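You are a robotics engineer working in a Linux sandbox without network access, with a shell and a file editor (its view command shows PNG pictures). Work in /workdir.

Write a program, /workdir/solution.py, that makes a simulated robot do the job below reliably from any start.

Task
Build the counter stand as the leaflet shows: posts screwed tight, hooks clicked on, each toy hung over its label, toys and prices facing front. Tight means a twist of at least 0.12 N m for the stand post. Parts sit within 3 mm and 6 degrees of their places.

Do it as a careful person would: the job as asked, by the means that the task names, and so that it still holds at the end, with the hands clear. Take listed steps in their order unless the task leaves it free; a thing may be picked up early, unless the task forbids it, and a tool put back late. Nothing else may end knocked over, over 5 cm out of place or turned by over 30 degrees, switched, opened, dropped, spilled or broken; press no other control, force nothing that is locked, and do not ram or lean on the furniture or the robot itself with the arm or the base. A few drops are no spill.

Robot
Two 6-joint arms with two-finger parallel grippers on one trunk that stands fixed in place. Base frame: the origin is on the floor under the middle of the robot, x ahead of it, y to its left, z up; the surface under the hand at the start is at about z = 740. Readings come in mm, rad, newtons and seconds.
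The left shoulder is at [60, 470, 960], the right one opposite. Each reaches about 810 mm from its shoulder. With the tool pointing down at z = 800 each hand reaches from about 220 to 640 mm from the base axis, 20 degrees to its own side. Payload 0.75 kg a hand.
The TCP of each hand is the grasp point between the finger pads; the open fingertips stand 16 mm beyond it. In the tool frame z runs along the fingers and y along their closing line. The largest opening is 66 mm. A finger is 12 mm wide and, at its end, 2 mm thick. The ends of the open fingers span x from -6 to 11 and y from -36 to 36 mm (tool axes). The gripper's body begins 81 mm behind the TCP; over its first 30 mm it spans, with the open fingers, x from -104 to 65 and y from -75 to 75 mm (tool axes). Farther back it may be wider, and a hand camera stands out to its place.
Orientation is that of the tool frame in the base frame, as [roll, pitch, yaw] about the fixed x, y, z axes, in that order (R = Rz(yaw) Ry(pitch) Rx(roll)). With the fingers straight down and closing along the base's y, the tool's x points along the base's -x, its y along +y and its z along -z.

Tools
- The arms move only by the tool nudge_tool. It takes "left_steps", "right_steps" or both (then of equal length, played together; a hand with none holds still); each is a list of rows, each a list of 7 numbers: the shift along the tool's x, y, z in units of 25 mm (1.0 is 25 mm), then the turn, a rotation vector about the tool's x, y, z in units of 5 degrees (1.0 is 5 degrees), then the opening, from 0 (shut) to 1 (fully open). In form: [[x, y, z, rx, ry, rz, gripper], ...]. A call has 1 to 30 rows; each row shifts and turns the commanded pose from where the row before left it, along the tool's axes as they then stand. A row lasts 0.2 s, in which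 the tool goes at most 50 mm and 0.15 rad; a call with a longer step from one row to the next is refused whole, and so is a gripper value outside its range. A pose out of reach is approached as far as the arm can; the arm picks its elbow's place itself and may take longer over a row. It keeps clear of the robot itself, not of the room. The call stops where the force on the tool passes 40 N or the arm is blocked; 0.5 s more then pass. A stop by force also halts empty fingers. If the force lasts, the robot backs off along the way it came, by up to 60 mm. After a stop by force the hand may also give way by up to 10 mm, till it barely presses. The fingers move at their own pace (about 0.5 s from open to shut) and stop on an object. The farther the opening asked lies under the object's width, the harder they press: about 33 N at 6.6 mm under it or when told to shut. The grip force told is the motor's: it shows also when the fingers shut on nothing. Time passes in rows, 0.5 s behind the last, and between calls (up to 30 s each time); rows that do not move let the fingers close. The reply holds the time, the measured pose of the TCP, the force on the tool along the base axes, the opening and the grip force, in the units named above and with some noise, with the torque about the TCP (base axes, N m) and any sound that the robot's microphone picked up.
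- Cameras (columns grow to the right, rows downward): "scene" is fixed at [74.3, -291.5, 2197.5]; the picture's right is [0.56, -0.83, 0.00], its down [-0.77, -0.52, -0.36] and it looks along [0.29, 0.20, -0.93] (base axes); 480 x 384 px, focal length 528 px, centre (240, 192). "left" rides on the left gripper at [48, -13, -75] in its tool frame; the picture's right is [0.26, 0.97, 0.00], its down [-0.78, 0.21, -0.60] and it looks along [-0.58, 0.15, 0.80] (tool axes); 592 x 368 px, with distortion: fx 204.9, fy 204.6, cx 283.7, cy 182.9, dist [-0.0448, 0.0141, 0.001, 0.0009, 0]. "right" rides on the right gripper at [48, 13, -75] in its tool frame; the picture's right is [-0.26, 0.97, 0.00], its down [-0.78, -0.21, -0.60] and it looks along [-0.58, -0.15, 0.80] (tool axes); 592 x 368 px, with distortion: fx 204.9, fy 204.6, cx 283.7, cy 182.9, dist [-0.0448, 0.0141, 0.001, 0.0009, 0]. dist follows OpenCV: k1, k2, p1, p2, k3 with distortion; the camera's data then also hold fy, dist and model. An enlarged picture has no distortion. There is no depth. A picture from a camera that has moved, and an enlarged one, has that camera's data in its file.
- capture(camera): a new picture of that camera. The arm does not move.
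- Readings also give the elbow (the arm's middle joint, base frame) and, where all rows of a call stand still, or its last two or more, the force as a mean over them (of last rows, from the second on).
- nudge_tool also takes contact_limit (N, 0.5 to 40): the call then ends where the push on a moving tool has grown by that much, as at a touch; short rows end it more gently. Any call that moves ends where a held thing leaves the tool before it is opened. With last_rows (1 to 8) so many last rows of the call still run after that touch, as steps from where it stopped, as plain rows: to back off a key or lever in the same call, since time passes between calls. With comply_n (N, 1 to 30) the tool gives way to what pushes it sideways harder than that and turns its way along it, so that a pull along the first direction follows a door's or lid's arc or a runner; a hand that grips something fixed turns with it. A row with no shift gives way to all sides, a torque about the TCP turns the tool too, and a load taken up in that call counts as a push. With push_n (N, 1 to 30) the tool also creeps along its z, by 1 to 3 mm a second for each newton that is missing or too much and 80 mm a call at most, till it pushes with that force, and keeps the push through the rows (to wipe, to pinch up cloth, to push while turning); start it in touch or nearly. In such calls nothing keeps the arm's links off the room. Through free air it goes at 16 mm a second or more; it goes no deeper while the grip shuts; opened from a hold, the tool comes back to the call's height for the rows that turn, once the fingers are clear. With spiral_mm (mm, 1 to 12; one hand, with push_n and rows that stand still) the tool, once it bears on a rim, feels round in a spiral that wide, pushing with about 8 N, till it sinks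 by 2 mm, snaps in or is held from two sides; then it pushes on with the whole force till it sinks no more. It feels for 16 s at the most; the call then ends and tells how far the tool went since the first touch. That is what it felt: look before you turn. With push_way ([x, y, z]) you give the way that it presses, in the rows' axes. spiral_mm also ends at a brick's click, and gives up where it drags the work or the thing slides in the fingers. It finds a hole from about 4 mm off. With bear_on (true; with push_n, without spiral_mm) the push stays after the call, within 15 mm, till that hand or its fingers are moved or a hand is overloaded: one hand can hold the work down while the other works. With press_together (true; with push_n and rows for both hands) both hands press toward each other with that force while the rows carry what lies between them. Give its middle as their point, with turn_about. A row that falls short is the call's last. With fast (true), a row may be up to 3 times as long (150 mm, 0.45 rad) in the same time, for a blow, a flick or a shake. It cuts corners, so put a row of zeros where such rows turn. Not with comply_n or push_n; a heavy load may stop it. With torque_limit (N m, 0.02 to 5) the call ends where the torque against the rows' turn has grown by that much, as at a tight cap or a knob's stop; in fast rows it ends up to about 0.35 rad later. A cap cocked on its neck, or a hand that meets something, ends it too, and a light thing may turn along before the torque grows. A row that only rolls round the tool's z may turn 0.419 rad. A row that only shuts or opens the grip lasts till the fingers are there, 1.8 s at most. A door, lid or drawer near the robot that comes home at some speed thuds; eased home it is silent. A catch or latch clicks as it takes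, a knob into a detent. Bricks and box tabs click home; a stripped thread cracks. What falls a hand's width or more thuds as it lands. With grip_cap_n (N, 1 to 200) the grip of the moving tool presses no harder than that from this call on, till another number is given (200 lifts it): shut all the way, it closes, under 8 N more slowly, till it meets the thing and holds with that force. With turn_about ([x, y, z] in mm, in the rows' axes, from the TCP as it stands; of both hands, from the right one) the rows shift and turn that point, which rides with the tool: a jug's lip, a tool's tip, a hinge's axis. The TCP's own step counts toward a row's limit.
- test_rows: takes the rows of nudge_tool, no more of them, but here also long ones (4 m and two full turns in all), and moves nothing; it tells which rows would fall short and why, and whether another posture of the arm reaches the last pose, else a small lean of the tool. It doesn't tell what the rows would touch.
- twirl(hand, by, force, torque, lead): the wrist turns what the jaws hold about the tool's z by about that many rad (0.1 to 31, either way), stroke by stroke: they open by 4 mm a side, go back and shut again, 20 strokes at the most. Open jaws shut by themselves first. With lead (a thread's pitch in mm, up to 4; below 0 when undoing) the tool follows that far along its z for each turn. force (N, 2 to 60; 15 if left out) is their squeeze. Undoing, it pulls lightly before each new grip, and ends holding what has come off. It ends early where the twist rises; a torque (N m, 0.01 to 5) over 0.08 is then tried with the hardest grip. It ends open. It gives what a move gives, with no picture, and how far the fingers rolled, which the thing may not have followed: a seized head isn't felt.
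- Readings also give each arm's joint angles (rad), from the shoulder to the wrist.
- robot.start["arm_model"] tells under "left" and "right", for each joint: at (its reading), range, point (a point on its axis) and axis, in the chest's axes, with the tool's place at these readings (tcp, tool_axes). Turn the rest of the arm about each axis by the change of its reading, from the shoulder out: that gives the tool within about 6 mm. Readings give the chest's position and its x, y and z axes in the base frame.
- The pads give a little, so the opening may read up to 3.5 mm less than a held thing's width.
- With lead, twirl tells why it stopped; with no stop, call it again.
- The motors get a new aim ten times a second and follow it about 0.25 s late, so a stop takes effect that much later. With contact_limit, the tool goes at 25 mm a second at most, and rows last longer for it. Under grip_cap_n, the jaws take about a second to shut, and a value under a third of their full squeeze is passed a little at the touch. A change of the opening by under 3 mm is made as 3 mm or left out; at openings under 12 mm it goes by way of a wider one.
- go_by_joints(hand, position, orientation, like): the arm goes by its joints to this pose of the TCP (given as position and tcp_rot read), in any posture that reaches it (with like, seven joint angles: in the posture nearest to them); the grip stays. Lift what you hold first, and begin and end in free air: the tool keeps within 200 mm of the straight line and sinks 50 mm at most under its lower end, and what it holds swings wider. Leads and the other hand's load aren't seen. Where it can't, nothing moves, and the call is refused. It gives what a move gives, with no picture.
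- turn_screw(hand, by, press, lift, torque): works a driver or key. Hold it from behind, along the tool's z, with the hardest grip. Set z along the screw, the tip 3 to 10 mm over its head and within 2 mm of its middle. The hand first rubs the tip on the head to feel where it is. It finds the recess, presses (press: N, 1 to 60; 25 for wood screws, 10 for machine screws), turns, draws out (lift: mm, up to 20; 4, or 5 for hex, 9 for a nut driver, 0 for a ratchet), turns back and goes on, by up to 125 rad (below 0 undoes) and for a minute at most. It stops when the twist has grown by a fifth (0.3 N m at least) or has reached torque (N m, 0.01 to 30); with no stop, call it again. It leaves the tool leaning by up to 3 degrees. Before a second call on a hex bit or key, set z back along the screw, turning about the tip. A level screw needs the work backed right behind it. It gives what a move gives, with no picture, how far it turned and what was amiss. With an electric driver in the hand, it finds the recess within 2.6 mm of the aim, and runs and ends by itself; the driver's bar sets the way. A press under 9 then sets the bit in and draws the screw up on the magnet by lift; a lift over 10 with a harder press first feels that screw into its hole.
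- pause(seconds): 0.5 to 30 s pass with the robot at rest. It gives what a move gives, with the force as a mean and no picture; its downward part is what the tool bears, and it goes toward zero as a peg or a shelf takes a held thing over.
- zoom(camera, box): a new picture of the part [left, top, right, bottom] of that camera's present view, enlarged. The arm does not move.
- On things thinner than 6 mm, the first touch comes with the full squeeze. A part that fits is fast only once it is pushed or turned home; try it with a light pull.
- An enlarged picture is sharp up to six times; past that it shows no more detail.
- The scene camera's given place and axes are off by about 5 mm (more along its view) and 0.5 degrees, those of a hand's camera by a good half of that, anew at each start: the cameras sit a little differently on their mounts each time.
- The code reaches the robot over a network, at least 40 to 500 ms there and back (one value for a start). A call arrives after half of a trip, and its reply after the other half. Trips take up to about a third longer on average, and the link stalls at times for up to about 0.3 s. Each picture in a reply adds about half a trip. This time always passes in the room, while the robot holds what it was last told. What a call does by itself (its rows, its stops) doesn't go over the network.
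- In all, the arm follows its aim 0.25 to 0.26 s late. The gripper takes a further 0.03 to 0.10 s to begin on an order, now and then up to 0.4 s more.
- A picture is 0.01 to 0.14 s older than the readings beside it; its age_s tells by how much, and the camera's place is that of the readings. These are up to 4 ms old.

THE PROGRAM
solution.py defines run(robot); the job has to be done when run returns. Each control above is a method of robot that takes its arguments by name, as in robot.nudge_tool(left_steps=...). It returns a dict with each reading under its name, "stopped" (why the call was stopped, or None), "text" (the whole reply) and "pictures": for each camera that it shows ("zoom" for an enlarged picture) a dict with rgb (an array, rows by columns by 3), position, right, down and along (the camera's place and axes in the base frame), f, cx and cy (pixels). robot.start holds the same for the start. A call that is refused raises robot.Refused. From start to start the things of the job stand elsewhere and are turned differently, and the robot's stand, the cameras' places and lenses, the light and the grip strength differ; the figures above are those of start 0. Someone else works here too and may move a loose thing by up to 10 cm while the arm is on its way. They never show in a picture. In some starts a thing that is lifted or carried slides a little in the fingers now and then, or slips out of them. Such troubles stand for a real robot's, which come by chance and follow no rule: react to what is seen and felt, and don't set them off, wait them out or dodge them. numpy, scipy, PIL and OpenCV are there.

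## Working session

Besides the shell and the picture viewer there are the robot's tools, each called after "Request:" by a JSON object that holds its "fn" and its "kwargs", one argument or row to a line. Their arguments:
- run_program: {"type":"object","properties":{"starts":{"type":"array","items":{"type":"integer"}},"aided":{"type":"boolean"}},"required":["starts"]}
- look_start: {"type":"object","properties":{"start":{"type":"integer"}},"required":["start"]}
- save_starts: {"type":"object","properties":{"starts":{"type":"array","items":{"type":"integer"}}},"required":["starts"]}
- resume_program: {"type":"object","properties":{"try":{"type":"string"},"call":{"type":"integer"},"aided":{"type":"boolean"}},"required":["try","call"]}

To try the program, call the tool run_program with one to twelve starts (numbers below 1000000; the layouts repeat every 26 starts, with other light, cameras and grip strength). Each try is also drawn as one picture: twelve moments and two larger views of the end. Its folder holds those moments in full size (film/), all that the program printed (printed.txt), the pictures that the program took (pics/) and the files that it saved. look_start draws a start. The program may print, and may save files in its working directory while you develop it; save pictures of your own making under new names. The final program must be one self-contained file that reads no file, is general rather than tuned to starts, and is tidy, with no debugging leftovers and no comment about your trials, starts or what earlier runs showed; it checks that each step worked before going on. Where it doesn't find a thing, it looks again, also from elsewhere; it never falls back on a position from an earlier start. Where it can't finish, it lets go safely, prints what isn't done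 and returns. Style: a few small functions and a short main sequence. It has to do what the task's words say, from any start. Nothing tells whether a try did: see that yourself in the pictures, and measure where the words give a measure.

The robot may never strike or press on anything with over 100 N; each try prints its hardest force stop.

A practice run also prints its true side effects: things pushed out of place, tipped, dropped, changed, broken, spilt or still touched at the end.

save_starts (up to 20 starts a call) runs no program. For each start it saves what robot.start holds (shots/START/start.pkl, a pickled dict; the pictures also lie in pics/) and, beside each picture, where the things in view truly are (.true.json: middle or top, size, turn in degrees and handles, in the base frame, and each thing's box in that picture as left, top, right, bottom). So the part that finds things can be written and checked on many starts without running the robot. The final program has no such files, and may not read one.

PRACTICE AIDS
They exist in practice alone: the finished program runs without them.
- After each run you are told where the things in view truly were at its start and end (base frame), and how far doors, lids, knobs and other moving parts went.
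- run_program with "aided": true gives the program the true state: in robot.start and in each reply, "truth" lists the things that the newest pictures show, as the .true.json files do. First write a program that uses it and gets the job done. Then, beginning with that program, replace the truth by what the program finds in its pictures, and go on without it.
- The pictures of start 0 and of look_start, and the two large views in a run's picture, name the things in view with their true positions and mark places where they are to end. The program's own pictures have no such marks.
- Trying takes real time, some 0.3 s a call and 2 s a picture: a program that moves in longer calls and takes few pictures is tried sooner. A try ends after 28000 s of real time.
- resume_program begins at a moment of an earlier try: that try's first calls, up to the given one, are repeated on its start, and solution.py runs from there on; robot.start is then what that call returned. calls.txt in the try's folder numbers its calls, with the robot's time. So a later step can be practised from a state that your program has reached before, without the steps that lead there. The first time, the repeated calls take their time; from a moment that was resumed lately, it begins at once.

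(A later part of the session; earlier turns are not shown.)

```bash
cd /workdir && cat src/65_survey.py src/90_main.py
```

```text
# -------------------------------------------------------------------------------------------- searching the table

WORKPLACE = (200, -580), (830, 700)


def tiles(low, high, side):
    """The middles of tiles, at most so wide, that cover a stretch of the table."""
    return box(*(np.linspace(a, b, 1 + 2 * int(np.ceil((b - a) / side)))[1::2] for a, b in zip(low, high)), [TABLE])


class PlanView(Picture):
    """A stretch of the table as a camera would see it looking straight down, stitched at 1 mm a pixel."""

    def __init__(self, world, camera, low, high):
        self.pose, self.stretch = facing(camera.pose[:3, 3], -Z, -X), (low, high)
        low, high = np.subtract(low, (50, 130)), np.add(high, 130)
        size = (high - low)[::-1].astype(int)
        on_table = np.array([[0, -1, high[0]], [-1, 0, high[1]], [0, 0, TABLE], [0, 0, 1]])
        total = np.zeros((*size[::-1], 4), "f4")
        for spot in filter(camera.covers, tiles(low, high, 320)):
            picture = world.snap(camera, spot, 230)
            weight = np.outer(*(np.hanning(count) for count in picture.size[::-1]))[..., None] ** 2
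            lens = np.r_[np.c_[np.eye(2) * picture.focal, picture.centre], [Z]]
            total += cv2.warpPerspective(np.dstack([picture.rgb * weight, weight]).astype("f4"),
                                         lens @ inv(camera.pose)[:3] @ on_table, size,
                                         flags=cv2.WARP_INVERSE_MAP | cv2.INTER_LINEAR)
        x, y, z = np.r_[high, TABLE] - self.pose[:3, 3]
        super().__init__({"rgb": (total[..., :3] / (total[..., 3:] + 1e-20)).astype("u1"), "f": -z, "cx": y + 0.5,
                          "cy": x + 0.5})
        self.taken = self.covered(world.screens(camera, *world.bodies)) | (total[..., 3] == 0)
        outline = high - self.find_table()[:, 0, ::-1]
        self.brinks = [(BRINK, facing((-a * c, -b * c, 0), Z, (a, b, 0))) for a, b, c in ConvexHull(outline).equations]
        for thing in world.things():
            self.explain(*thing)

    def find_table(self):
        """Takes the commonest colour for the table's. Returns the table's outline, beyond which nothing counts."""
        colour = np.log(cv2.GaussianBlur(self.rgb.astype("f4"), (0, 0), 0.8) + 8)
        shade = colour.mean(2)
        chroma = colour - shade[..., None]
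        sample = RANDOM.choice(chroma[~self.taken], 1000)
        alike = norm(sample[:, None] - sample, axis=2) < 0.05
        self.tint = 1.41 * norm(chroma - sample[alike[alike.sum(1).argmax()]].mean(0), axis=2)
        table = (self.tint < 0.09) & ~self.taken
        table = cv2.erode((table & (shade > np.median(shade[table]) - 0.45)).astype("u1"), np.ones((7, 7)))
        outline = cv2.convexHull(cv2.findNonZero(table))
        self.taken |= cv2.fillConvexPoly(table, outline, 1) == 0
        return outline

    def covered(self, screens):
        """Which pixels the screens (shape, pose in the room) take up."""
        pixels = np.dstack(np.meshgrid(*((np.arange(n // 4) + 0.5) * n / (n // 4) - 0.5 for n in self.size)))
        points = apply(self.pose, np.insert(np.vstack(pixels) - self.centre, 2, self.focal, 1))
        mask = hidden(points, self.pose[:3, 3], screens, 4).reshape(pixels.shape[:2])
        return cv2.resize(mask.astype("f4"), self.size) > 0.4

    def likeness(self, shape):
        return (0.5 + np.minimum(self.tint - shape.tint[0], shape.tint[1] - self.tint) / 0.08).clip(0, 1)

    def explain(self, shape, placed):
        """Marks the pixels of a known thing, but not pale things that lie on a rack."""
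        covered = self.covered([(shape, placed)])
        inner = cv2.erode(covered.astype("u1"), np.ones((17, 17))) * (shape in RACKS)
        self.taken |= covered & (self.tint > np.where(inner, WARM[0], PALE[0]))

    def evidence(self, shape, scale):
        """The edge maps, followed by a map of what may be the shape and one of what may be something else."""
        inside = 255 * self.likeness(shape)
        layers = np.dstack([inside, 255 - inside, 0 * inside]).astype("u1")
        layers[self.taken] = 110, 230, 255
        layers = cv2.resize(layers, None, fx=1 / scale, fy=1 / scale, interpolation=cv2.INTER_AREA)
        inside, outside, _ = cv2.split(cv2.dilate(layers, np.ones((3, 3))))
        return np.r_[np.where(layers[..., 2] > 200, self.edges(scale) // 2 + 60, self.edges(scale)), [inside, outside]]

    def rate(self, windows, scale, shape, placed):
        """(score, pose) by the edges on a shape's outline and the colours on both sides of it."""
        eye = inv(placed)[:3, 3]
        points, ways = shape.outline(eye, 130 if scale > 1 else 250)
        beside = points + unit(np.cross(ways, points - eye)) * np.resize([-6, 1.4, 6, -1.4], (len(points), 1))
        on = shape.hides(2 * beside - eye, eye, 0)
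        score, placed = self.slide(windows, scale, placed, (points, self.directions(placed, points, ways)),
                                   (beside[on], -2), (beside[~on], -1))
        return score * min(0.45 + 2 * on.mean(), 1), placed

    def proposals(self, shape):
        """(score, pose in the view) of the shape in each way that it can rest, at its best place in each tile."""
        scale, results = int(np.clip(shape.radius / 40, 2, 6)), []
        maps = self.evidence(shape, scale)
        for rest in shape.rests:
            corners = apply(rest, np.vstack(shape.ends))
            side = np.clip(7 * scale * (self.focal / corners[:, 2].max() - 1), 50, 220)
            circle = 2 * np.pi / (len(shape.turns) if rest[2, 2] > 0.99 else 1)
            yaws = np.arange(0, circle, 2.5 * scale / norm(corners[:, :2], axis=1).max())
            windows = windows_on(maps, int(side / 2 / scale) + 2)
            results += [self.rate(windows, scale, shape, placed) for placed in
                        np.vstack(inv(self.pose) @ pose(tiles(*self.stretch, side), yaws[:, None, None] * Z) @ rest)]
        return sorted(results, key=lambda result: -result[0])

    def candidates(self, body, things, least):
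        """Yields, for one place after another, the poses in which a body like this one may lie there."""
        shape, eye, back = body.shape, self.pose[:3, 3], inv(self.pose)
        left = [(1, back @ placed @ slot) for rack, placed in things for slot in STOWED.get((rack, shape), ())]
        left += self.proposals(shape)
        screens = [(CARD, back @ pose(6 * Z) @ placed) for thing, placed in things if thing is CARD]
        for _ in range(20):
            if not left or left[0][0] < least:
                return
            places = self.project(apply(np.array([placed for _, placed in left]), shape.middle))
            near, best, poses = norm(places - places[0], axis=1) < shape.radius / 2.5, left[0][0], []
            for score, placed in itertools.compress(left, near):
                if score > 0.8 * best and len(poses) < 6 and all(shape.mismatch(placed, other) > 0.4 for other in poses):
                    poses.append(placed)
            stowed = best == 1
            left = left[1:] if stowed else list(itertools.compress(left, ~near))
            for _ in range(0 if stowed else 2):
                poses = [self.fit(shape, placed, body.doubt(self.pose @ placed, eye), screens).pose for placed in poses]
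            windows = windows_on(self.evidence(shape, 1), 5 if stowed else 1)
            scores = [self.rate(windows, 1, shape, placed)[0] for placed in poses]
            note('CAND', body.name, round(best, 2), np.round(scores, 2), apply(self.pose @ poses[0], shape.middle).round())  # DEV
            poses = [self.pose @ poses[k] for k in np.argsort(scores)[::-1]]
            outline = apply(poses[0], shape.outline(apply(inv(poses[0]), eye), 100)[0])
            if max(scores) > (0.25 if stowed else least) and hidden(outline, eye, things, 2).mean() < 0.75:
                yield poses


def confirm(world, body, poses, eye):
    """Looks closely, from two sides, whether a body lies in one of these poses."""
    shape, centre = body.shape, apply(poses[0], body.shape.middle)
    arm = world.free_arm(centre)
    arm.other.park()
    body.looks, placed, shares = Body.looks, poses[0], []
    homeward, across = unit((arm.shoulder[:3, 3] - centre) * [1, 1, 0]), -arm.sign * Y
    while np.count_nonzero(shares) < 2:
        normal = placed[:3, np.argmin(shape.high - shape.low)]
        across = -across if abs(normal[2]) > 0.8 else -np.sign(normal @ across) * unit(normal * [1, 1, 0])
        spots = (centre + apply(placed, box(*zip(shape.low, shape.high)))) / 2
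        world.view(arm, spots, 0.4 * homeward + 1.4 * across + 2 * Z + normal[2] * normal, 150 + shape.radius)
        picture = world.snap(arm.camera, centre, shape.radius + 30)
        if not shares:
            world.choose(arm.camera, picture, body, [(None, guess, body.doubt(guess, eye)) for guess in poses])
            placed = body.pose
        shares.append(world.measure(arm.camera, picture, body, {PRICE: 0.55, BAR: 0.55, CARD_RACK: 0.36}.get(shape, 0.5)))
        if shares.count(0) > len(shares) / 2:
            return False
    printed = body.looks.max() > {CARD: 0, PRICE: 0.55 if sum(shares) < 1.65 else 0}.get(shape, -1)
    twin = any(other.known and other.shape is shape and norm(other.middle - body.middle) < 8 for other in world.bodies)
    return printed and not twin and body.raise_onto_table() < 11


def clear_view(world):
    """Takes the arms out of the scene camera's view of the table."""
    for arm in world.arms:
        arm.park()
    for arm in world.arms:
        with contextlib.suppress(NoWay):
            arm.duck(world.scene.pose[:3, 3], tiles(*WORKPLACE, 50))


def plan_views(world, near):
    """Yields views of the table: the scene camera's, and then those of the hands, beginning near a place."""
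    clear_view(world)
    view = PlanView(world, world.scene, *WORKPLACE)
    world.brinks = view.brinks
    yield view
    for spot in sorted(tiles(*WORKPLACE, 330), key=lambda spot: norm(spot - near)):
        arm = world.free_arm(spot)
        arm.other.park()
        with contextlib.suppress(NoWay):
            world.view(arm, spot, (-0.3, 0, 1), 430)
            yield PlanView(world, arm.camera, spot[:2] - 190, spot[:2] + 190)


def spot_in(world, view, bodies, least):
    """Looks in a plan view for some bodies of the same shape."""
    for poses in view.candidates(bodies[0], world.things(), least):
        body, eye = bodies[0], view.pose[:3, 3]
        with contextlib.suppress(NoWay):
            body.known = confirm(world, body, poses, eye)
            # A card that this one covers in part may have been misread.
            for card in world.cards_touching(body) if body.known else ():
                confirm(world, card, [card.pose], eye)
        note('CONFIRM', body.name, body.known, body.middle)  # DEV
        if body.known:
            view.explain(body.shape, bodies.pop(0).pose)
        if not bodies:
            return


def find(world, bodies):
    """Searches the table for the bodies. Till they are found, the hands keep higher than they may stand."""
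    for body in bodies:
        body.known = False
    world.wanted.update(bodies)
    try:
        for view in plan_views(world, bodies[0].middle):
            keep_plan(world, view)  # DEV
            for least, shape in itertools.product((0.53, 0.34), dict.fromkeys(body.shape for body in bodies)):
                if missing := [body for body in bodies if body.shape is shape and not body.known]:
                    spot_in(world, view, missing, least - 0.15 if shape in (LEAFLET, BAR, *RACKS) else least)
            if all(body.known for body in bodies):
                return True
        return False
    finally:
        world.wanted -= set(bodies)


def locate(world, body):
    """Makes sure where a body is that may have moved."""
    body.loosen(scatter((3, 3, 0), (0, 0, 1)), pose(body.middle))
    if not (body.known and world.glimpse(body) or find(world, [body])):
        raise Mishap(f"the {body.name} is nowhere to be seen")


def calibrate(world, distance, ways):
    """Lets each hand look at the base from these directions, and at its own fingertips."""
    base = world.base
    for arm in world.arms:
        arm.other.park()
        for way in ways:
            with contextlib.suppress(NoWay):
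                world.view(arm, apply(base.pose, box(both(100), both(40), [30])), np.multiply(way, [1, arm.sign, 1]), distance)
                world.look(arm.camera, base.middle, 70 + 0.4 * distance, base)
        world.measure(arm.camera, world.snap(arm.camera, arm.tool.pose[:3, 3], 45), arm.tips, 0.4)
    clear_view(world)
    world.look(world.scene, base.middle, 220, base)
# --------------------------------------------------------------------------------------------------------- the job

PATIENCE = 7


def lay_out(world):
    """Lists the things on the table, each part with its seat."""
    part = functools.partial(Part, world.belief)
    base = world.base = Body(world.belief, "base", BASE)
    posts = [part(2, "post", POSTS, base, pose((x, 42, 12))) for x in STUDS]
    bar = part(3, "bar", BARS, base, pose((0, 42, 154)), posts)
    hooks = [part(4, "hook", HOOKS, bar, pose((x, -11.75, 22), 1.5 * DEG * X)) for x in SLOTS]
    hanging = pose((0, -38, -13), 6 * DEG * X) @ pose(-47 * Z)
    cards = [part(step, "toy card", CARDS, hook, hanging) for step, hook in zip((5, 5, 6, 6), hooks)]
    prices = [part(7, "price holder", PRICES, hook, pose((0, -81.35, 13.2))) for hook in hooks]
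    header = part(8, "header", HEADERS, base, pose((0, 42, 208)), [*posts, bar])
    leaflet, *racks = Body(world.belief, "leaflet", LEAFLET), *(Body(world.belief, "rack", rack) for rack in RACKS)
    world.parts = [*posts, bar, *hooks, *cards, *prices, header]
    world.bodies = [base, leaflet, header, bar, *racks, *posts, *cards, *prices, *hooks]


def explore(world):
    world.wanted.update(world.bodies)
    for arm in world.arms:
        with contextlib.suppress(NoWay):
            arm.glide(pose(max(1100 - arm.tool.pose[2, 3], 20) * Z) @ arm.tool.pose, free=False)
    locate(world, world.base)
    calibrate(world, 430, [(-0.3, 0.4, 1), (-0.7, 0.1, 1), (-0.3, 0.8, 1)])
    find(world, [body for body in world.bodies if not body.known])


def next_part(world):
    """The part whose turn it is. Each card is first given to the hook over its label."""
    hooks, cards = ([part for part in world.parts if part.kind is kind] for kind in (HOOKS, CARDS))
    looks = [card.looks[0] * np.ones(len(hooks)) for card in cards]
    for card, slot in zip(cards, linear_sum_assignment(looks, maximize=True)[1]):
        card.host, card.step = hooks[slot], 5 + slot // 2
    return min((part for part in world.parts if not part.done), default=None, key=lambda part: (
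        part.step, not world.holder(part), part.tries // 2, world.bodies.index(part.host)))


def install(world, part):
    """Gets a part from wherever it is into its seat, and fastens it."""
    if not world.base.known:
        locate(world, world.base)
    if any(arm.held not in (None, part) for arm in world.arms):
        withdraw(world)
    if part.parent is not (host := part.host):
        arm = carry_to_seat(fetch(world, part, costs_to_go(world, part)), part)
        if next_part(world) is not part or part.host is not host:
            raise Mishap("the card belongs on another hook")
        world.heard = ""
        set_in(arm, part)
    if not part.turned:
        check_seated(world, part)
    if part.kind is POSTS:
        screw_tight(world, part)
    if part.kind is HOOKS:
        click_on(world, part)
    part.put(part.host, part.seat, scatter((1, 0.3, 0.3), (1.5, 1, 1)) if part.kind is HOOKS else scatter(0.2, 0.15))
    part.done = True


def assemble(world, last_step):
    """Whether all parts up to a step of the leaflet could be put on."""
    while (part := next_part(world)) and part.step <= last_step:
        if part.tries == PATIENCE:
            return False
        checkpoint(world, str(DBG.n)); note('INSTALL', part.name, world.parts.index(part), part.tries)  # DEV
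        if attempt(world, install, part):
            continue
        part.tries += 1
        neighbours = sorted(set(world.loose_parts) - {part}, key=lambda other: norm(other.middle - part.middle))
        if part.tries == 4:
            attempt(world, withdraw)
        elif part in world.loose_parts and part.tries in (3, 5) and neighbours and norm(neighbours[0].middle - part.middle) < 130:
            clear_away(world, neighbours[0])
    return True


def build(world):
    if bad_for_posts(world.base.pose) > 45:
        place_base(world)
    attempt(world, calibrate, 240, [(-1, 0.2, 1), (-0.6, 1, 0.6), (-1, -0.3, 0.5), (0, 0, 1), (-1, 0.5, 0.4)])
    make_room(world, [world.base.pose])
    if assemble(world, 7) and bad_for_header(world.base.pose) > 60:
        place_base(world)
    assemble(world, 8)
    for part in [part for part in world.parts if part.done and part.kind in (CARDS, PRICES)]:
        attempt(world, check_seated, part)
    assemble(world, 8)


def run(robot):
    world = World(robot)
    lay_out(world)
    if any(attempt(world, explore) for _ in range(3)):
        checkpoint(world, 'seen'); report(world)  # DEV
        build(world)
    any(attempt(world, withdraw) for _ in range(3))
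    missing = [part.name for part in world.parts if not part.done]
    print("Not done: " + ", ".join(missing) if missing else "The stand is built.")
```

```bash
cd /workdir && cat src/85_fastening.py src/87_towing.py; cat lg; cat fm
```

```text
# ------------------------------------------------------------------------------------------- screwing and clicking

THREAD = 3 * 2 * np.pi
BIT = 6 * DEG
SHAFT, FOOT = 20, 28
OPENINGS = {SHAFT: 33, FOOT: 37}


def longest_swing(arm, post, width):
    """Tool poses, given from the base, of the longest clockwise swing round a post where it is so wide."""
    orbit = post.seat @ pose(turn=-np.arange(120)[:, None, None] * BIT * Z) @ POSTS.grips[0, POSTS.widths == width]
    tools, obstacles = post.host.pose @ orbit, arm.world.obstacles(post)
    fine = arm.effort([tools[:-1], tools[1:], tools[1:] @ BACK], obstacles, OPENINGS[width], 1.5) < np.inf
    runs = np.array(list(itertools.accumulate(fine, lambda run, good: (run + 1) * good, initial=0 * fine[0])))
    end, grip = np.unravel_index(runs.argmax(), runs.shape)
    return orbit[end + 1 - runs.max():end + 1, grip][:36]


def reach_round(world, post, width):
    """Brings the hand that can swing the farthest round a post. Returns its arm and the swing."""
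    arm, swing = max(((arm, longest_swing(arm, post, width)) for arm in world.arms), key=lambda pair: len(pair[1]))
    note('SWING', width, len(swing), arm.side, swing[:1, 2, 3].round(), round(turn_of(post.pose)[2] / DEG))  # DEV
    if len(swing) < 3:
        raise NoWay("no hand has room to turn the post")
    arm.other.park()
    reach_for(arm, world.base, swing[0], OPENINGS[width])
    return arm, swing


def stroke(arm, post, swing, width):
    """Grips a post, turns it through a swing and goes back. Returns the width, twist and squeeze at the far end."""
    base = post.host
    arm.settle(base.pose @ swing[0], within=1.8)
    arm.grip(0)
    arm.follow(np.vstack([arm.goal, arm.solve(base.pose @ swing[1:])]), 25, free=False)
    felt = arm.width, arm.moment[2], arm.squeeze
    note('FELT', round(post.turned / DEG), *felt)  # DEV
    arm.grip(OPENINGS[width])
    base.loosen(4 * NUDGE, post.pose)
    arm.world.glimpse(base)
    arm.follow(np.vstack([arm.joints, arm.solve(base.pose @ swing[-2::-1])]), free=False)
    return felt


def tighten(arm, post, swing, width):
    """Makes short strokes till the fingers are felt to slip on the post. Returns how hard they squeezed."""
    middle, felt = max(len(swing) // 2 - 2, 0), np.zeros((0, 3))
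    arm.follow(np.vstack([arm.joints, arm.solve(post.host.pose @ swing[:middle + 1])]), free=False)
    for _ in range(20):
        felt = np.vstack([felt, stroke(arm, post, swing[middle:middle + 4], width)])
        felt = felt[felt[:, 0] > width - 1.8]
        if len(felt) >= 7 and felt[-5:, 1].mean() > 0.07:
            break
    arm.glide(arm.tool.pose @ BACK, free=False)
    if len(felt) < 7:
        raise Mishap("the fingers lose the post")
    return felt[:, 2].mean()


def screw_tight(world, post):
    """Screws a post down by its shaft. Weak fingers slip there too soon, so they finish at its wider foot."""
    arm, swing = reach_round(world, post, SHAFT)
    for _ in range(int((THREAD - post.turned) / BIT / (len(swing) - 1)) + 4):
        if post.turned < THREAD and stroke(arm, post, swing, SHAFT)[0] > 0.6 * SHAFT:
            post.turned += (len(swing) - 1) * BIT
    if tighten(arm, post, swing, SHAFT) < 24:
        try:
            arm, swing = reach_round(world, post, FOOT)
            tighten(arm, post, swing, FOOT)
        except NoWay:
            print("No hand gets at the foot of a post, so it may not be quite tight.")
    if post.turned < THREAD or not looks_seated(world, post, 2.6):
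        post.turned = min(post.turned, THREAD / 3)
        raise Mishap("the post is not down on the base")


def click_on(world, hook):
    """Pushes a hook's clip straight down with the shut fingertips, till it is heard to snap."""
    leans = pose(turn=box(*2 * [np.arange(-45, 46, 15) * DEG], [0]))[:, None]
    ways = np.vstack(pose(3 * Z) @ leans @ facing(0 * Z, -Z, compass(4)) @ pose((-3.5, 0, -15.5)))
    tools = hook.pose @ ways
    costs = np.array([arm.effort(drop_way(40, 7)[:, None] @ tools, world.obstacles(), 0)
                      for arm in world.arms]) + 8 * tools[:, 2, 2]
    if costs.min() == np.inf:
        raise NoWay("no hand gets at the hook's clip")
    side, way = np.unravel_index(costs.argmin(), costs.shape)
    arm, way = world.arms[side], ways[way]
    arm.other.park()
    arm.grip(0)
    arm.travel(arm.solve(pose(40 * Z) @ hook.pose @ way))
    for force in (17, 22, 27):
        arm.settle(pose(10 * Z) @ hook.pose @ way, within=2)
        world.look(arm.camera, hook.pose[:3, 3], 70, hook.host, hook)
        arm.settle(pose(6 * Z) @ hook.pose @ way)
        arm.glide(pose(-2 * Z) @ hook.pose @ way, 5, free=False)
        arm.press(-force * Z, hook.pose[:3, 3], 0.7)
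        note('PUSH', force, arm.force, 'snap' in world.heard)  # DEV
        arm.glide(pose(40 * Z) @ hook.pose @ way, free=False)
        if "snap" in world.heard:
            return
    raise Mishap("the hook does not click on")


# ----------------------------------------------------------------------------------- making room, moving the base

def pull_of(stud, shift):
    """How the base, which rubs on the table, moves when it is pulled a little way by a stud."""
    turn = np.cross(stud, shift) / (stud @ stud + 170 ** 2)
    return screw(np.r_[shift - np.cross(turn, stud), turn])


HANDLES = box(STUDS, [42], [0])
PULLS = np.array([pull_of(stud, 25 * way) for way in compass(16) for stud in HANDLES])
RIM = Shape([box(both(192), both(68), (0, 4))]).balls(14) + [0, 0, 4, 0]
WRISTS_AT_HEADER = box(both(174), [42], [411])


def reach_to(bases, points):
    """How far points of the base are from the nearer shoulder."""
    return norm(apply(bases, points)[..., None, :] - SHOULDERS, axis=-1).min(-1)


def bad_for_posts(bases):
    """How far, in mm, poses of the base are from facing the robot with both studs in easy reach."""
    turn = np.arctan2(bases[..., 1, 1], bases[..., 0, 1])
    x, y = bases[..., 0, 3], bases[..., 1, 3]
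    excess = [170 * abs(turn) - 35, 460 - x, abs(y) - 190, reach_to(bases, HANDLES).max(-1) - 700]
    return norm(np.maximum(excess, 0), axis=0)


def bad_for_header(bases):
    return 3 * np.maximum(reach_to(bases, WRISTS_AT_HEADER).min(-1) - 565, 0)


def awkwardness(bases):
    return np.hypot(bad_for_posts(bases), bad_for_header(bases))


def set_aside(world, part, reserved=()):
    note('ASIDE', part.name, part.middle)  # DEV
    arm = fetch(world, part)
    try:
        put_down(arm, reserved)
    except NoWay:
        put_down(hand_over(arm, part), reserved)
    locate(world, part)


def withdraw(world):
    """Empties the hands and takes them away from the table."""
    for arm in world.arms:
        if arm.held:
            put_down(arm)
        arm.park()


def clear_away(world, part, reserved=()):
    if not any(attempt(world, set_aside, part, reserved) for _ in range(2)):
        attempt(world, withdraw)


def make_room(world, bases):
    """Sets aside the parts that the base would meet in these poses, and those that the stand would bar off."""
    swept, stand = [(BASE, base) for base in bases[1:]], world.stand_to_be(bases[-1])[1:]
    fixtures = world.obstacles(world.base, *world.parts)
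    for part in sorted(world.loose_parts, key=lambda part: (is_buried(world, part), -part.middle[2])):
        balls = moved(part.pose, part.kind.balls)
        costs = pick_costs(world, part, [(part.shape, part.pose), *fixtures, *world.stand_to_be(bases[-1], part)])[0]
        barred_off = costs.min() > 9 + pick_costs(world, part, fixtures)[0].min()
        if barred_off or clearance(balls, swept) < 3 or clearance(balls, stand) < 15:
            clear_away(world, part, swept + stand)


def pull_costs(before, after, plans, barred):
    """The cost of each plan's last pull: more after a change of stud, and far more out of reach or at a barred place."""
    reach = reach_to(np.array([before, after]), HANDLES).max(0)
    for place in barred:
        reach[norm(apply(before, HANDLES) - place, axis=2) < 40] = np.inf
    reach = reach[np.arange(len(plans)), plans[:, -1] % 2]
    return 5 * (np.diff(plans[:, -2:]).sum(1) % 2) + np.interp(reach, (690, 750, 751), (1, 5, 999))


def plan_tow(world, barred):
    """A row of PULLS that takes the base to a handier place, past the racks and through few loose parts."""
    fixtures, cheapest = world.obstacles(world.base, *world.parts)[1:], np.full(128 ** 3, np.inf)
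    bases, costs, plans, met = world.base.pose[None], np.zeros(1), np.zeros((1, 0), "i1"), np.zeros(1, int)
    best, tight = (awkwardness(bases)[0] - 15, []), min(clearance(moved(bases[0], RIM), fixtures) - 1, 0)
    while True:
        old, pull = np.divmod(np.arange(len(bases) * len(PULLS)), len(PULLS))
        before, bases, plans = bases[old], bases[old] @ PULLS[pull], np.c_[plans[old], pull.astype("i1")]
        costs = costs[old] + pull_costs(before, bases, plans, barred)
        cells = np.c_[bases[:, :2, 3] / 11, np.arctan2(bases[:, 0, 0], bases[:, 1, 0]) / 0.06].round().astype(int)
        cells, order = cells % 128 @ 128 ** np.arange(3), np.argsort(costs)
        kept = order[np.unique(cells[order], return_index=True)[1]]
        kept = kept[costs[kept] < np.minimum(cheapest[cells[kept]] - 10, best[0])]
        kept = kept[np.argsort(costs[kept] + awkwardness(bases[kept]) / 5)[:1000]]
        if not len(kept):
            return best[1]
        cheapest[cells[kept]], bases, plans, met = costs[kept], bases[kept], plans[kept], met[old[kept]]
        gaps = clearance(rims := moved(bases, RIM), fixtures)
        costs = costs[kept] + 10 * np.exp(-gaps.clip(0) / 5) + 999 * (gaps < tight)
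        for k, part in enumerate(world.loose_parts):
            newly_met = (clearance(rims, [(part.shape, part.pose)], 6.0) < 5) & (~met >> k)
            costs, met = costs + (5 + part.shape.radius / 40) * newly_met, met | newly_met << k
        totals = costs + awkwardness(bases) + 10 * np.exp(-gaps.clip(0) / 15)
        best = min(best, (totals.min(), plans[totals.argmin()].tolist()))


def towed(base, pulls):
    return np.array(list(itertools.accumulate(PULLS[pulls], np.matmul, initial=base.pose)))


def drag(arm, tools, ways):
    """Takes the held end of the base along, pulling harder where the other end has to slide and while it lags."""
    joints, push = arm.solve(pose(5 * Z) @ tools), 0
    torques = levers(arm.poses(joints), tools[:, :3, 3])[0] @ (4 * (Z + ways))[..., None]
    arm.follow(np.vstack([arm.goal, joints + torques[..., 0] / STIFFNESS]), 10, free=False)
    for _ in range(2):
        if norm((tools[-1] - arm.tool.pose)[:2, 3]) > 12:
            push += 0.8 * (joints[-1] - arm.joints)
            arm.follow([arm.goal, arm.goal], free=False, push=push)
    arm.glide(pose((tools[0, 2, 3] - arm.tool.pose[2, 3]) * Z) @ arm.tool.pose, 5, free=False)


def tow(world, pulls):
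    """Takes the base by a stud, or by the post on it, and makes the first few of some pulls."""
    base, post = world.base, world.parts[pulls[0] % 2]
    bases = towed(base, list(itertools.takewhile(lambda pull: pull % 2 == pulls[0] % 2, pulls[:7])))
    height, width, tilts = (50, 20, (20, 35, 50)) if post.done else (8, 8, (30, 36, 40, 45, 60, 75, 90))
    grips = np.array([grip for grip, _, _ in pinches(height * Z, Y, X, tilts, width, depth=width / 2 + 1)])
    # The hand turns a little more clockwise than the base, so that it cannot undo a post.
    handles = bases @ post.seat @ pose(turn=-2 * DEG * np.arange(len(bases))[:, None] * Z)
    tools, opening = handles[:, None] @ np.vstack(POST.turns[:, None] @ grips), opening_for(width + 4)
    costs = np.array([[arm.effort([tools[0] @ BACK, tools[0]], world.obstacles(base, post), opening, 4),
                       *(arm.effort([a, b, b @ BACK], world.obstacles(*world.stand), opening, 4)
                         for a, b in itertools.pairwise(tools))] for arm in world.arms])
    costs = np.maximum.accumulate(costs, 1)[:, 1:] - np.arange(len(bases) - 1)[:, None] + 2 * tools[0, :, 2, 2]
    note('TOW', pulls[:7], len(pulls), costs.min().round(1), base.pose[:2, 3], round(turn_of(base.pose)[2] / DEG))  # DEV
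    if costs.min() == np.inf:
        raise NoWay("no hand gets at the base")
    side, last, grip = np.unravel_index(costs.argmin(), costs.shape)
    arm, tools = world.arms[side], inv(base.pose) @ tools[:last + 2, grip]
    slides = np.diff(bases[:last + 2, :3, 3], axis=0, prepend=bases[:1, :3, 3]) @ bases[last // 2, :3, 0]
    arm.other.park()
    reach_for(arm, base, tools[0], opening)
    arm.grip(0)
    start = arm.tool.pose[:3, 3]
    if arm.width > width - 3.5:
        drag(arm, base.pose @ tools, np.outer(np.tanh(slides / 8), bases[last // 2, :3, 0]))
        base.relabel(inv(bases[0]) @ bases[last + 1])
        base.relabel(pull_of(HANDLES[pulls[0] % 2], (inv(base.pose) @ arm.tool.pose - tools[0])[:3, 3] * [1, 1, 0]))
        base.loosen(scatter((2, 2, 0), (0, 0, 3)), base.pose @ post.seat)
    shift = norm(arm.tool.pose[:3, 3] - start)
    let_go(arm, width)
    note('TOWED', last + 1, round(shift), bases[last + 1, :2, 3], round(turn_of(bases[last + 1])[2] / DEG), base.pose[:2, 3], round(turn_of(base.pose)[2] / DEG))  # DEV
    locate(world, base)
    if shift < 8:
        raise Mishap("the base does not come along")


def place_base(world):
    """Tows the base to a handier place, as far as there is room."""
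    barred = []
    for _ in range(20):
        if not world.base.known or not (pulls := plan_tow(world, barred)):
            return
        make_room(world, towed(world.base, pulls))
        if not any(attempt(world, tow, pulls) for _ in range(2) if world.base.known):
            barred.append(apply(world.base.pose, HANDLES[pulls[0] % 2]))
#!/bin/bash
# usage: lg RUN [regex] [width] [from] [to]
d=/workdir/runs/$1; [ -d $d ] || d=$(ls -d /workdir/runs/$1* | head -1)
sed -E -e 's/ +/ /g; s/\[ /[/g; s/\. / /g; s/ \]/]/g; s/-0([] ])/0\1/g; s/^\[([0-9]+) [0-9]+s c[0-9]+\]/\1/; s/ share//; s/ 0.00 sur 0.0 inno.*//' $d/log.txt | awk -v a=${4:-0} -v b=${5:-99999} '$1+0>=a && $1+0<=b' | grep -E "${2:-.}" | cut -c1-${3:-170}
#!/bin/bash
# usage: fm RUN from-to [from-to ...]   (env P=regex, N=max, C=cols, S=scale)
d=runs/$1; shift
files=""
for r in "$@"; do a=${r%-*}; b=${r#*-}; files="$files $(ls $d/fits/*.jpg | grep -E "${P:-.}" | awk -F/ -v a=$a -v b=$b '{n=substr($4,1,4)+0; if (n>=a&&n<=b) print}')"; done
python mont.py ${O:-tmp/m.png} ${C:-3} ${S:-0.75} $(echo $files | tr ' ' '\n' | head -${N:-12})
```

```bash
cd /workdir && for r in 80 92 79; do echo "== $r"; ./lg 043_start$r 'INSTALL|PICK|GRIP|PULL|HANDOVER|SEAT|ASIDE|DOWN|MISHAP|CRASH|TOW|ASTRAY|BADBODY|MISSING|SITS' 170 | head -50; done
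```

```text
== 80
225 BADBODY display hook [556.0, -308.0, 782.0] rack [8 -7 -30.] tilt 3 -3 dyaw -180
225 MISSING ['hook']
253 INSTALL post 0 0
253 PICK post 0 0 15 7 1.5 170 [-2.22 0 55.83] [0.82 0 -0.57]
261 GRIP post 20 18.9 31.9
262 SEAT 0.6
282 SITS post ([[-0.8, 0.5, 3.9]], [0.6, 0.3, -0.1])
394 SITS post ([[-0.5, -0.4, 2.1]], [0.2, -0.1, -0.2])
394 INSTALL post 1 0
394 PICK post 0 0 2 12 6.7 242 [-6.99 0 118.82] [0.94 0 -0.34]
401 GRIP post 20 18.9 32.4
402 SEAT 2.9
425 SITS post ([[0.6, 0.3, 3.7]], [0.5, -0.1, -0.0])
539 SITS post ([[1.3, -0.2, 1.5]], [-0.2, -0.2, 0.0])
539 INSTALL bar 2 0
539 PICK bar 1 0 0 148 18.6 10 [-172 5.51 41.91] [0 -0.34 -0.94]
550 GRIP bar 20.0 19.6 32.2
551 SEAT inf
551 HANDOVER bar 6.7 [18 18 19 19 19 20 20 21 21 21 21 21.] [-3.5 -19.25 11] [0 1 0.]
553 MISHAP stopped in row 15 (right hand): the held thing left the tool; the commanded pose is now the measured one [32.9, 0.0]
560 INSTALL bar 2 1
580 PICK bar 0 0 0 0 inf 0 [-91.2 -11.75 18.79] [0.34 0 -0.94]
580 MISHAP no hand gets at the bar [32.9, 66.0]
586 INSTALL bar 2 2
586 PICK bar 0 0 0 0 inf 0 [-91.2 -11.75 18.79] [0.34 0 -0.94]
586 MISHAP no hand gets at the bar [32.9, 66.0]
590 INSTALL bar 2 3
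590 PICK bar 0 0 0 0 inf 0 [-91.2 -11.75 18.79] [0.34 0 -0.94]
590 MISHAP no hand gets at the bar [32.9, 66.0]
594 INSTALL bar 2 4
594 PICK bar 0 0 0 0 inf 0 [-91.2 -11.75 18.79] [0.34 0 -0.94]
594 MISHAP no hand gets at the bar [32.9, 66.0]
598 INSTALL bar 2 5
598 PICK bar 0 0 0 0 inf 0 [-91.2 -11.75 18.79] [0.34 0 -0.94]
598 MISHAP no hand gets at the bar [32.9, 66.0]
602 INSTALL bar 2 6
602 PICK bar 0 0 0 0 inf 0 [-91.2 -11.75 18.79] [0.34 0 -0.94]
602 MISHAP no hand gets at the bar [32.9, 66.0]
== 92
148 BADBODY price ticket holder [355.0, -407.0, 753.0] price holder [3 -1 2.] tilt 0 7 dyaw 3
148 MISSING []
176 INSTALL post 0 0
176 PICK post 0 0 15 7 1.2 172 [-2.22 0 55.83] [0.82 0 -0.57]
184 GRIP post 20 19.0 32.7
185 SEAT 0.3
203 SITS post ([[-0.7, 0.5, 3.6]], [0.5, 0.1, 0.0])
301 SITS post ([[-1.2, -0.0, 1.3]], [1.0, -0.1, 0.2])
301 INSTALL post 1 0
301 PICK post 0 0 9 12 6.7 267 [-6.99 0 118.82] [0.94 0 -0.34]
307 GRIP post 20 18.7 33.3
308 SEAT 3.0
309 MISHAP stopped in row 13 (left hand): the held thing left the tool; the commanded pose is now the measured one [0.0, 66.0]
317 INSTALL post 1 1
376 MISHAP the post is nowhere to be seen [66.0, 66.0]
382 INSTALL post 1 2
444 MISHAP the post is nowhere to be seen [66.0, 66.0]
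449 INSTALL post 1 3
506 MISHAP the post is nowhere to be seen [66.0, 66.0]
512 INSTALL post 1 4
573 MISHAP the post is nowhere to be seen [66.0, 66.0]
578 INSTALL post 1 5
636 MISHAP the post is nowhere to be seen [66.0, 66.0]
641 INSTALL post 1 6
702 MISHAP the post is nowhere to be seen [66.0, 66.0]
== 79
147 MISSING []
176 ASIDE toy card [583.77 271.9 751.97]
176 PICK toy card 0 5 0 3 5.1 5 [-24.78 0 56.11] [-0.5 0 -0.87]
185 GRIP toy card 1.6 2.9 25.4
186 DOWN toy card 322 -10.4 45 [589 588 777.] [0.1 0.93 0.34]
214 INSTALL post 0 0
214 PICK post 0 0 14 7 1.8 84 [-2.22 0 55.83] [0.82 0 -0.57]
224 GRIP post 20 19.0 25.8
225 SEAT 0.4
245 SITS post ([[-0.6, 0.6, 3.8]], [0.6, 0.2, -0.1])
339 SITS post ([[-1.2, 0.3, 0.5]], [0.7, -0.0, -0.1])
339 INSTALL post 1 0
339 PICK post 0 0 11 15 7.5 122 [-2.22 0 125.83] [0.82 0 -0.57]
346 GRIP post 20 19.0 26.1
347 SEAT inf
347 HANDOVER post 4.9 [15 16 16 16 16 16 16 15 16 16 16 16.] [-5.86 -2.13 50.1] [0.77 0.28 -0.57]
359 GRIP post 20 19.0 25.8
361 SEAT 0.9
384 SITS post ([[0.2, 0.4, 3.9]], [0.6, -0.1, -0.2])
579 SITS post ([[0.4, 0.9, -0.6]], [0.5, 0.2, -0.2])
579 INSTALL bar 2 0
579 PICK bar 0 0 0 24 9.9 104 [-6.2 -11.75 18.79] [0.34 0 -0.94]
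591 GRIP bar 3.5 3.6 25.9
592 SEAT inf
592 HANDOVER bar 8.7 [19 19 20 20 22 22 23 23 23 23 23 24.] [45.5 -19.25 11] [0 1 0.]
608 GRIP bar 22.0 20.8 25.7
610 SEAT 1.4
620 SEAT inf
620 HANDOVER bar 6.7 [18 18 19 20 19 20 20 20 21 21 22 22.] [-7.17 -15.89 11] [0.57 0.82 0]
629 DOWN bar 151 -9.6 43 [492 -376 816.] [0.41 -0.13 0.9]
637 MISHAP the bar does not show in the fingers [65.5, 17.7]
642 INSTALL bar 2 1
665 PICK bar 1 0 0 46 9.1 52 [48.2 -11.75 18.79] [-0.34 0 -0.94]
673 GRIP bar 3.5 3.6 26.1
673 PULL [inf inf inf inf 12.49 0.34 -0.2 -1.5 -10.54 -19.63 -16.79 25.21 31.24 21.35 19.59 14.42]
675 SEAT inf
675 HANDOVER bar 6.7 [17 17 18 19 19 19 19 19 20 19 21 21.] [-1.43 -19.9 11] [0.57 0.82 0]
680 SEAT inf
680 HANDOVER bar 6.7 [17 17 18 19 19 19 19 19 19 20 21 21.] [-1.43 -19.9 11] [0.57 0.82 0]
698 GRIP bar 22.0 21.6 26.4
700 SEAT 0.7
805 MISHAP the bar jams [22.1, 65.5]
811 INSTALL bar 2 2
811 SEAT 1.0
855 MISHAP the bar does not sit in its seat [65.8, 65.5]
861 INSTALL bar 2 3
881 PICK bar 0 0 0 0 inf 0 [-91.2 -11.75 18.79] [0.34 0 -0.94]
881 MISHAP no hand gets at the bar [65.8, 65.5]
887 INSTALL bar 2 4
887 PICK bar 0 0 0 0 inf 0 [-91.2 -11.75 18.79] [0.34 0 -0.94]
```

View /workdir/runs/043_start80/film.png

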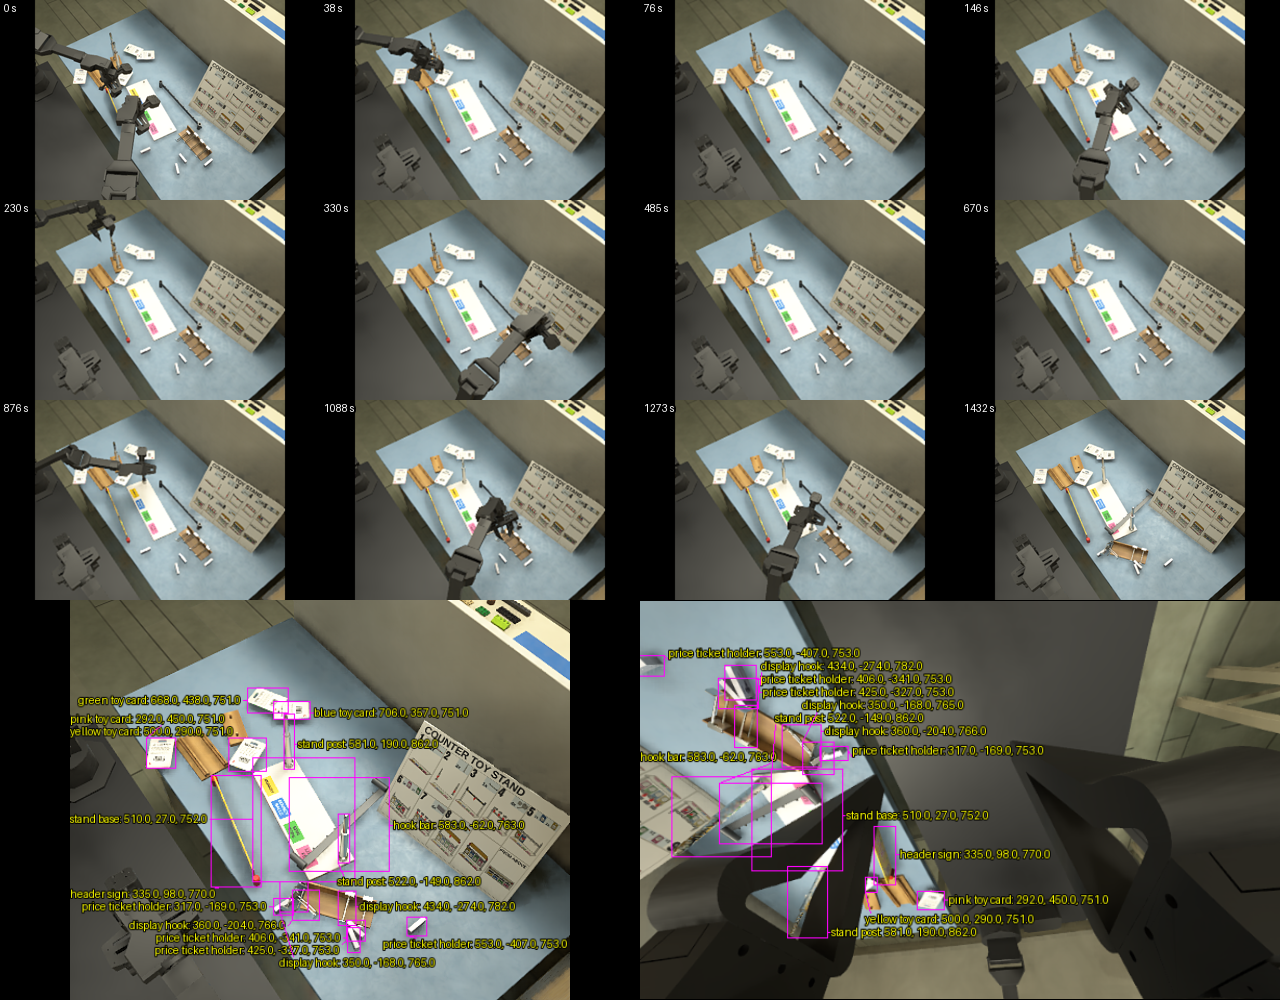

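```bash
cd /workdir && cat src/20_shapes.py | sed -n 60,156p
```

```text
        return norm(turn_of(inv(one @ self.turns) @ other), axis=1).min()

    def balls(self, step):
        """Small balls (x, y, z, radius) that stand for the shape when it is carried past other things."""
        edges = [np.linspace(start, end, 2 + int(2 * norm(end - start) / step)) for start, end in self.ends]
        grid = box(*(np.linspace(low, high, 3 + 2 * int((high - low) / step / 5))
                     for low, high in zip(self.low, self.high)))
        points = np.vstack([*edges, grid[self.distance(grid) < 0]])
        kept = np.unique((points / step).round(), axis=0, return_index=True)[1]
        return np.c_[points[kept], np.full(len(kept), step / 3)]


def box(xs, ys, zs):
    return np.array(list(itertools.product(xs, ys, zs)), float)


def both(value):
    return -value, value


def lathe(profile, x=0.0, y=0.0, sides=20):
    angles = np.arange(sides) * 2 * np.pi / sides
    return np.array([(x + r * np.cos(angle), y + r * np.sin(angle), z) for r, z in profile for angle in angles])


def prism(outline, axis, *levels):
    return np.vstack([np.insert(np.array(outline, float), axis, level, 1) for level in levels])


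def rod(start, end, radius):
    way = np.subtract(end, start)
    return apply(facing(start, way, X), lathe([(radius, 0), (radius, norm(way))], sides=12))


def oblong(us, vs, radius=0.0):
    """Outline of a rectangle, with rounded corners if a radius is given."""
    centres = box(np.subtract(us, both(radius)), np.subtract(vs, both(radius)), [0])[[3, 1, 0, 2], :2]
    return [centre + radius * np.array([np.cos(angle), np.sin(angle)]) for k, centre in enumerate(centres)
            for angle in (k + np.linspace(0, 1, 4 if radius else 1)) * np.pi / 2]


SLOTS = (-127.5, -42.5, 42.5, 127.5)
STUDS = both(172.0)
BASE = Shape([box(both(192), both(68), (0, 12)), *(lathe([(4, 11), (4, 24), (3, 25)], x, 42) for x in STUDS)],
             [(prism(oblong((x - 33, x + 33), (-60, -24)), 2, 12), Z) for x in SLOTS], tint=ANY, repeats=both(85))
POST = Shape([lathe([(14, 0), (14, 15.5), (10, 19)]), lathe([(10, 19), (10, 142)]),
              lathe([(6, 142), (6, 211), (3, 220)])], downs=[-Z, (1, 0, 0.03)], turns=18)
BAR = Shape([box(both(180), (-13.5, -10), (0, 22)), *(lathe([(10, 0), (10, 50)], x) for x in STUDS),
             *(prism([(x + s * 13.5, 22), (x + s * 16, 25), (x + s * 18, 25), (x + s * 19, 22)], 1, -13.5, -10)
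               for x in SLOTS for s in both(1))],
            [*((lathe([(6.3, z)], x), way) for x in STUDS for z, way in ((0, -Z), (50, Z))),
             *((prism(oblong((x - 10.5, x + 10.5), (2, 18)), 1, -13.5), -Y) for x in SLOTS)], downs=[-Z, -Y, Y])
HEADER = Shape([box(both(162), both(2), (0, 60)), *(lathe([(10, 0), (10, 29), (7, 32)], x) for x in STUDS)],
               downs=[-Z, (0, 1, 0.1)], tint=WARM, turns=2)
HOOK = Shape([prism([(-5.3, 3), (-2.3, 3), (-2.3, -17), (-4.7, -20), (-5.3, -20)], 0, -12, 12),
              prism([(5.3, 3), (2.3, 3), (2.3, -12), (4.7, -15), (5.3, -15)], 0, -12, 12),
              box(both(12), both(5.3), (0, 3)),
              rod((0, -5.3, -15.7), (0, -67.3, -15.7), 1.5), rod((0, -67.3, -15.7), (0, -76.3, -10.7), 1.5),
              rod((0, -4.3, -0.8), (0, -14.3, 11.8), 1.5), rod((0, -14.3, 11.8), (0, -80, 11.8), 1.5),
              prism([(-8, 9), (8, 9), (8, 24), (6, 28), (-6, 28), (-8, 24)], 1, -82.7, -80)],
             downs=[(0, -0.04, -1), (-1, -0.05, 0), (1, -0.05, 0), (0, 0.22, 1)])
CARD = Shape([prism(oblong(both(36), both(56), 5), 1, -0.8, 0.8)],
             [(prism(oblong(both(13), (38, 47), 3.4), 1, 0.8 * side), side * Y) for side in both(1)],
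             [prism(oblong(both(23), (-42, 16), 9), 1, -21.2, -0.8)], [-Y, Y, -Z, (1.7, -1, 0), (-1.7, -1, 0)], ANY)
PRICE = Shape([box(both(26), both(5.5), (0, 26))], downs=[-Z, Y])
POST_RACK = Shape([box(both(65), both(30), (0, 14)), *(lathe([(4, 13), (4, 26)], x) for x in both(38))],
                  tint=WARM, turns=2)
HOOK_RACK = Shape([box(both(92), both(37), (0, 8)), box(both(92), (20.3, 23.8), (7, 41.5))], tint=WARM)
CARD_RACK = Shape([box(both(86), both(49), (0, 10)),
                   *(box(both(86), (y + 1.3 * side, y + 7 * side), (9, 20)) for y in both(32) for side in both(1))],
                  tint=WARM, turns=2)
RACKS = POST_RACK, HOOK_RACK, CARD_RACK
STOWED = {(POST_RACK, POST): pose(box(both(38), [0], [14])),
          (HOOK_RACK, HOOK): pose(box((-69, -23, 23, 69), [22], [41.5]), 3 * DEG * X)}
EASEL = pose(2 * Z, -31 * DEG * X)
LEAFLET = Shape([prism([(0, 2), (200, 2), (155, 260)], 0, -211, 211)],
                [(apply(EASEL, prism(oblong((x, x + 80.8), zs), 1, 0)), -EASEL[:3, 1])
                 for x in (-202, -40.4, 121.2) for zs in ((7, 138), (138, 269))], tint=ANY)

FINGER_SECTIONS = [(15, (-1, 8.5), (-0.5, 1.4)), (-28, (-16, 18), (3, 19.3)), (-47, (-33, 25), (3.6, 23)),
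                   (-80, (-25, 17), (4, 23))]
FINGERS = [Shape([np.vstack([box(xs, side * np.array(ys), [z]) for z, xs, ys in pair])
                  for pair in itertools.pairwise(FINGER_SECTIONS)]) for side in both(1)]
FINGERTIPS = Shape([np.vstack([box(xs, side * (33 + np.array(ys)), [z]) for z, xs, ys in FINGER_SECTIONS[:2]])
                    for side in both(1)])
KNUCKLES = Shape([box((-33, 25), (36 * side, 56 * side), (-80, -28)) for side in both(1)])
PALM = Shape([box((-32, 22), both(75), (-105, -78)), box((20, 65), both(27), (-115, -71)),
              box((-104, -30), both(25), (-135, -92)), box((-40, 22), both(27), (-215, -100))])
FOREARM = Shape([box(both(25), both(32), (-320, 15))])
UPPER_ARM = Shape([box(both(25), both(35), (-20, 320)), box((0, 85), both(35), (275, 325))])
TRUNK = [Shape([box((-500, 183), both(620), (760, 836))]), Shape([box((-245, -165), both(45), (830, 1700))]),
         *(Shape([box((-60, 140), (y - 85, y + 85), (830, 990))]) for y in both(470))]
UNEXPLORED = Shape([], clear=[box((180, 1000), both(900), (600, TABLE))])
BRINK = Shape([], clear=[box(both(2000), (-30, 2000), (600, 1000))])
TABLE_TOP = Shape([box((-500, 1500), both(1500), (600, TABLE))])
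WALLS = [Shape([box((915, 1500), both(1500), (600, 1800))]), Shape([box((100, 1500), (-1500, -630), (600, 1800))])]
FURNITURE = [(shape, np.eye(4)) for shape in (TABLE_TOP, *TRUNK, *WALLS)]
```

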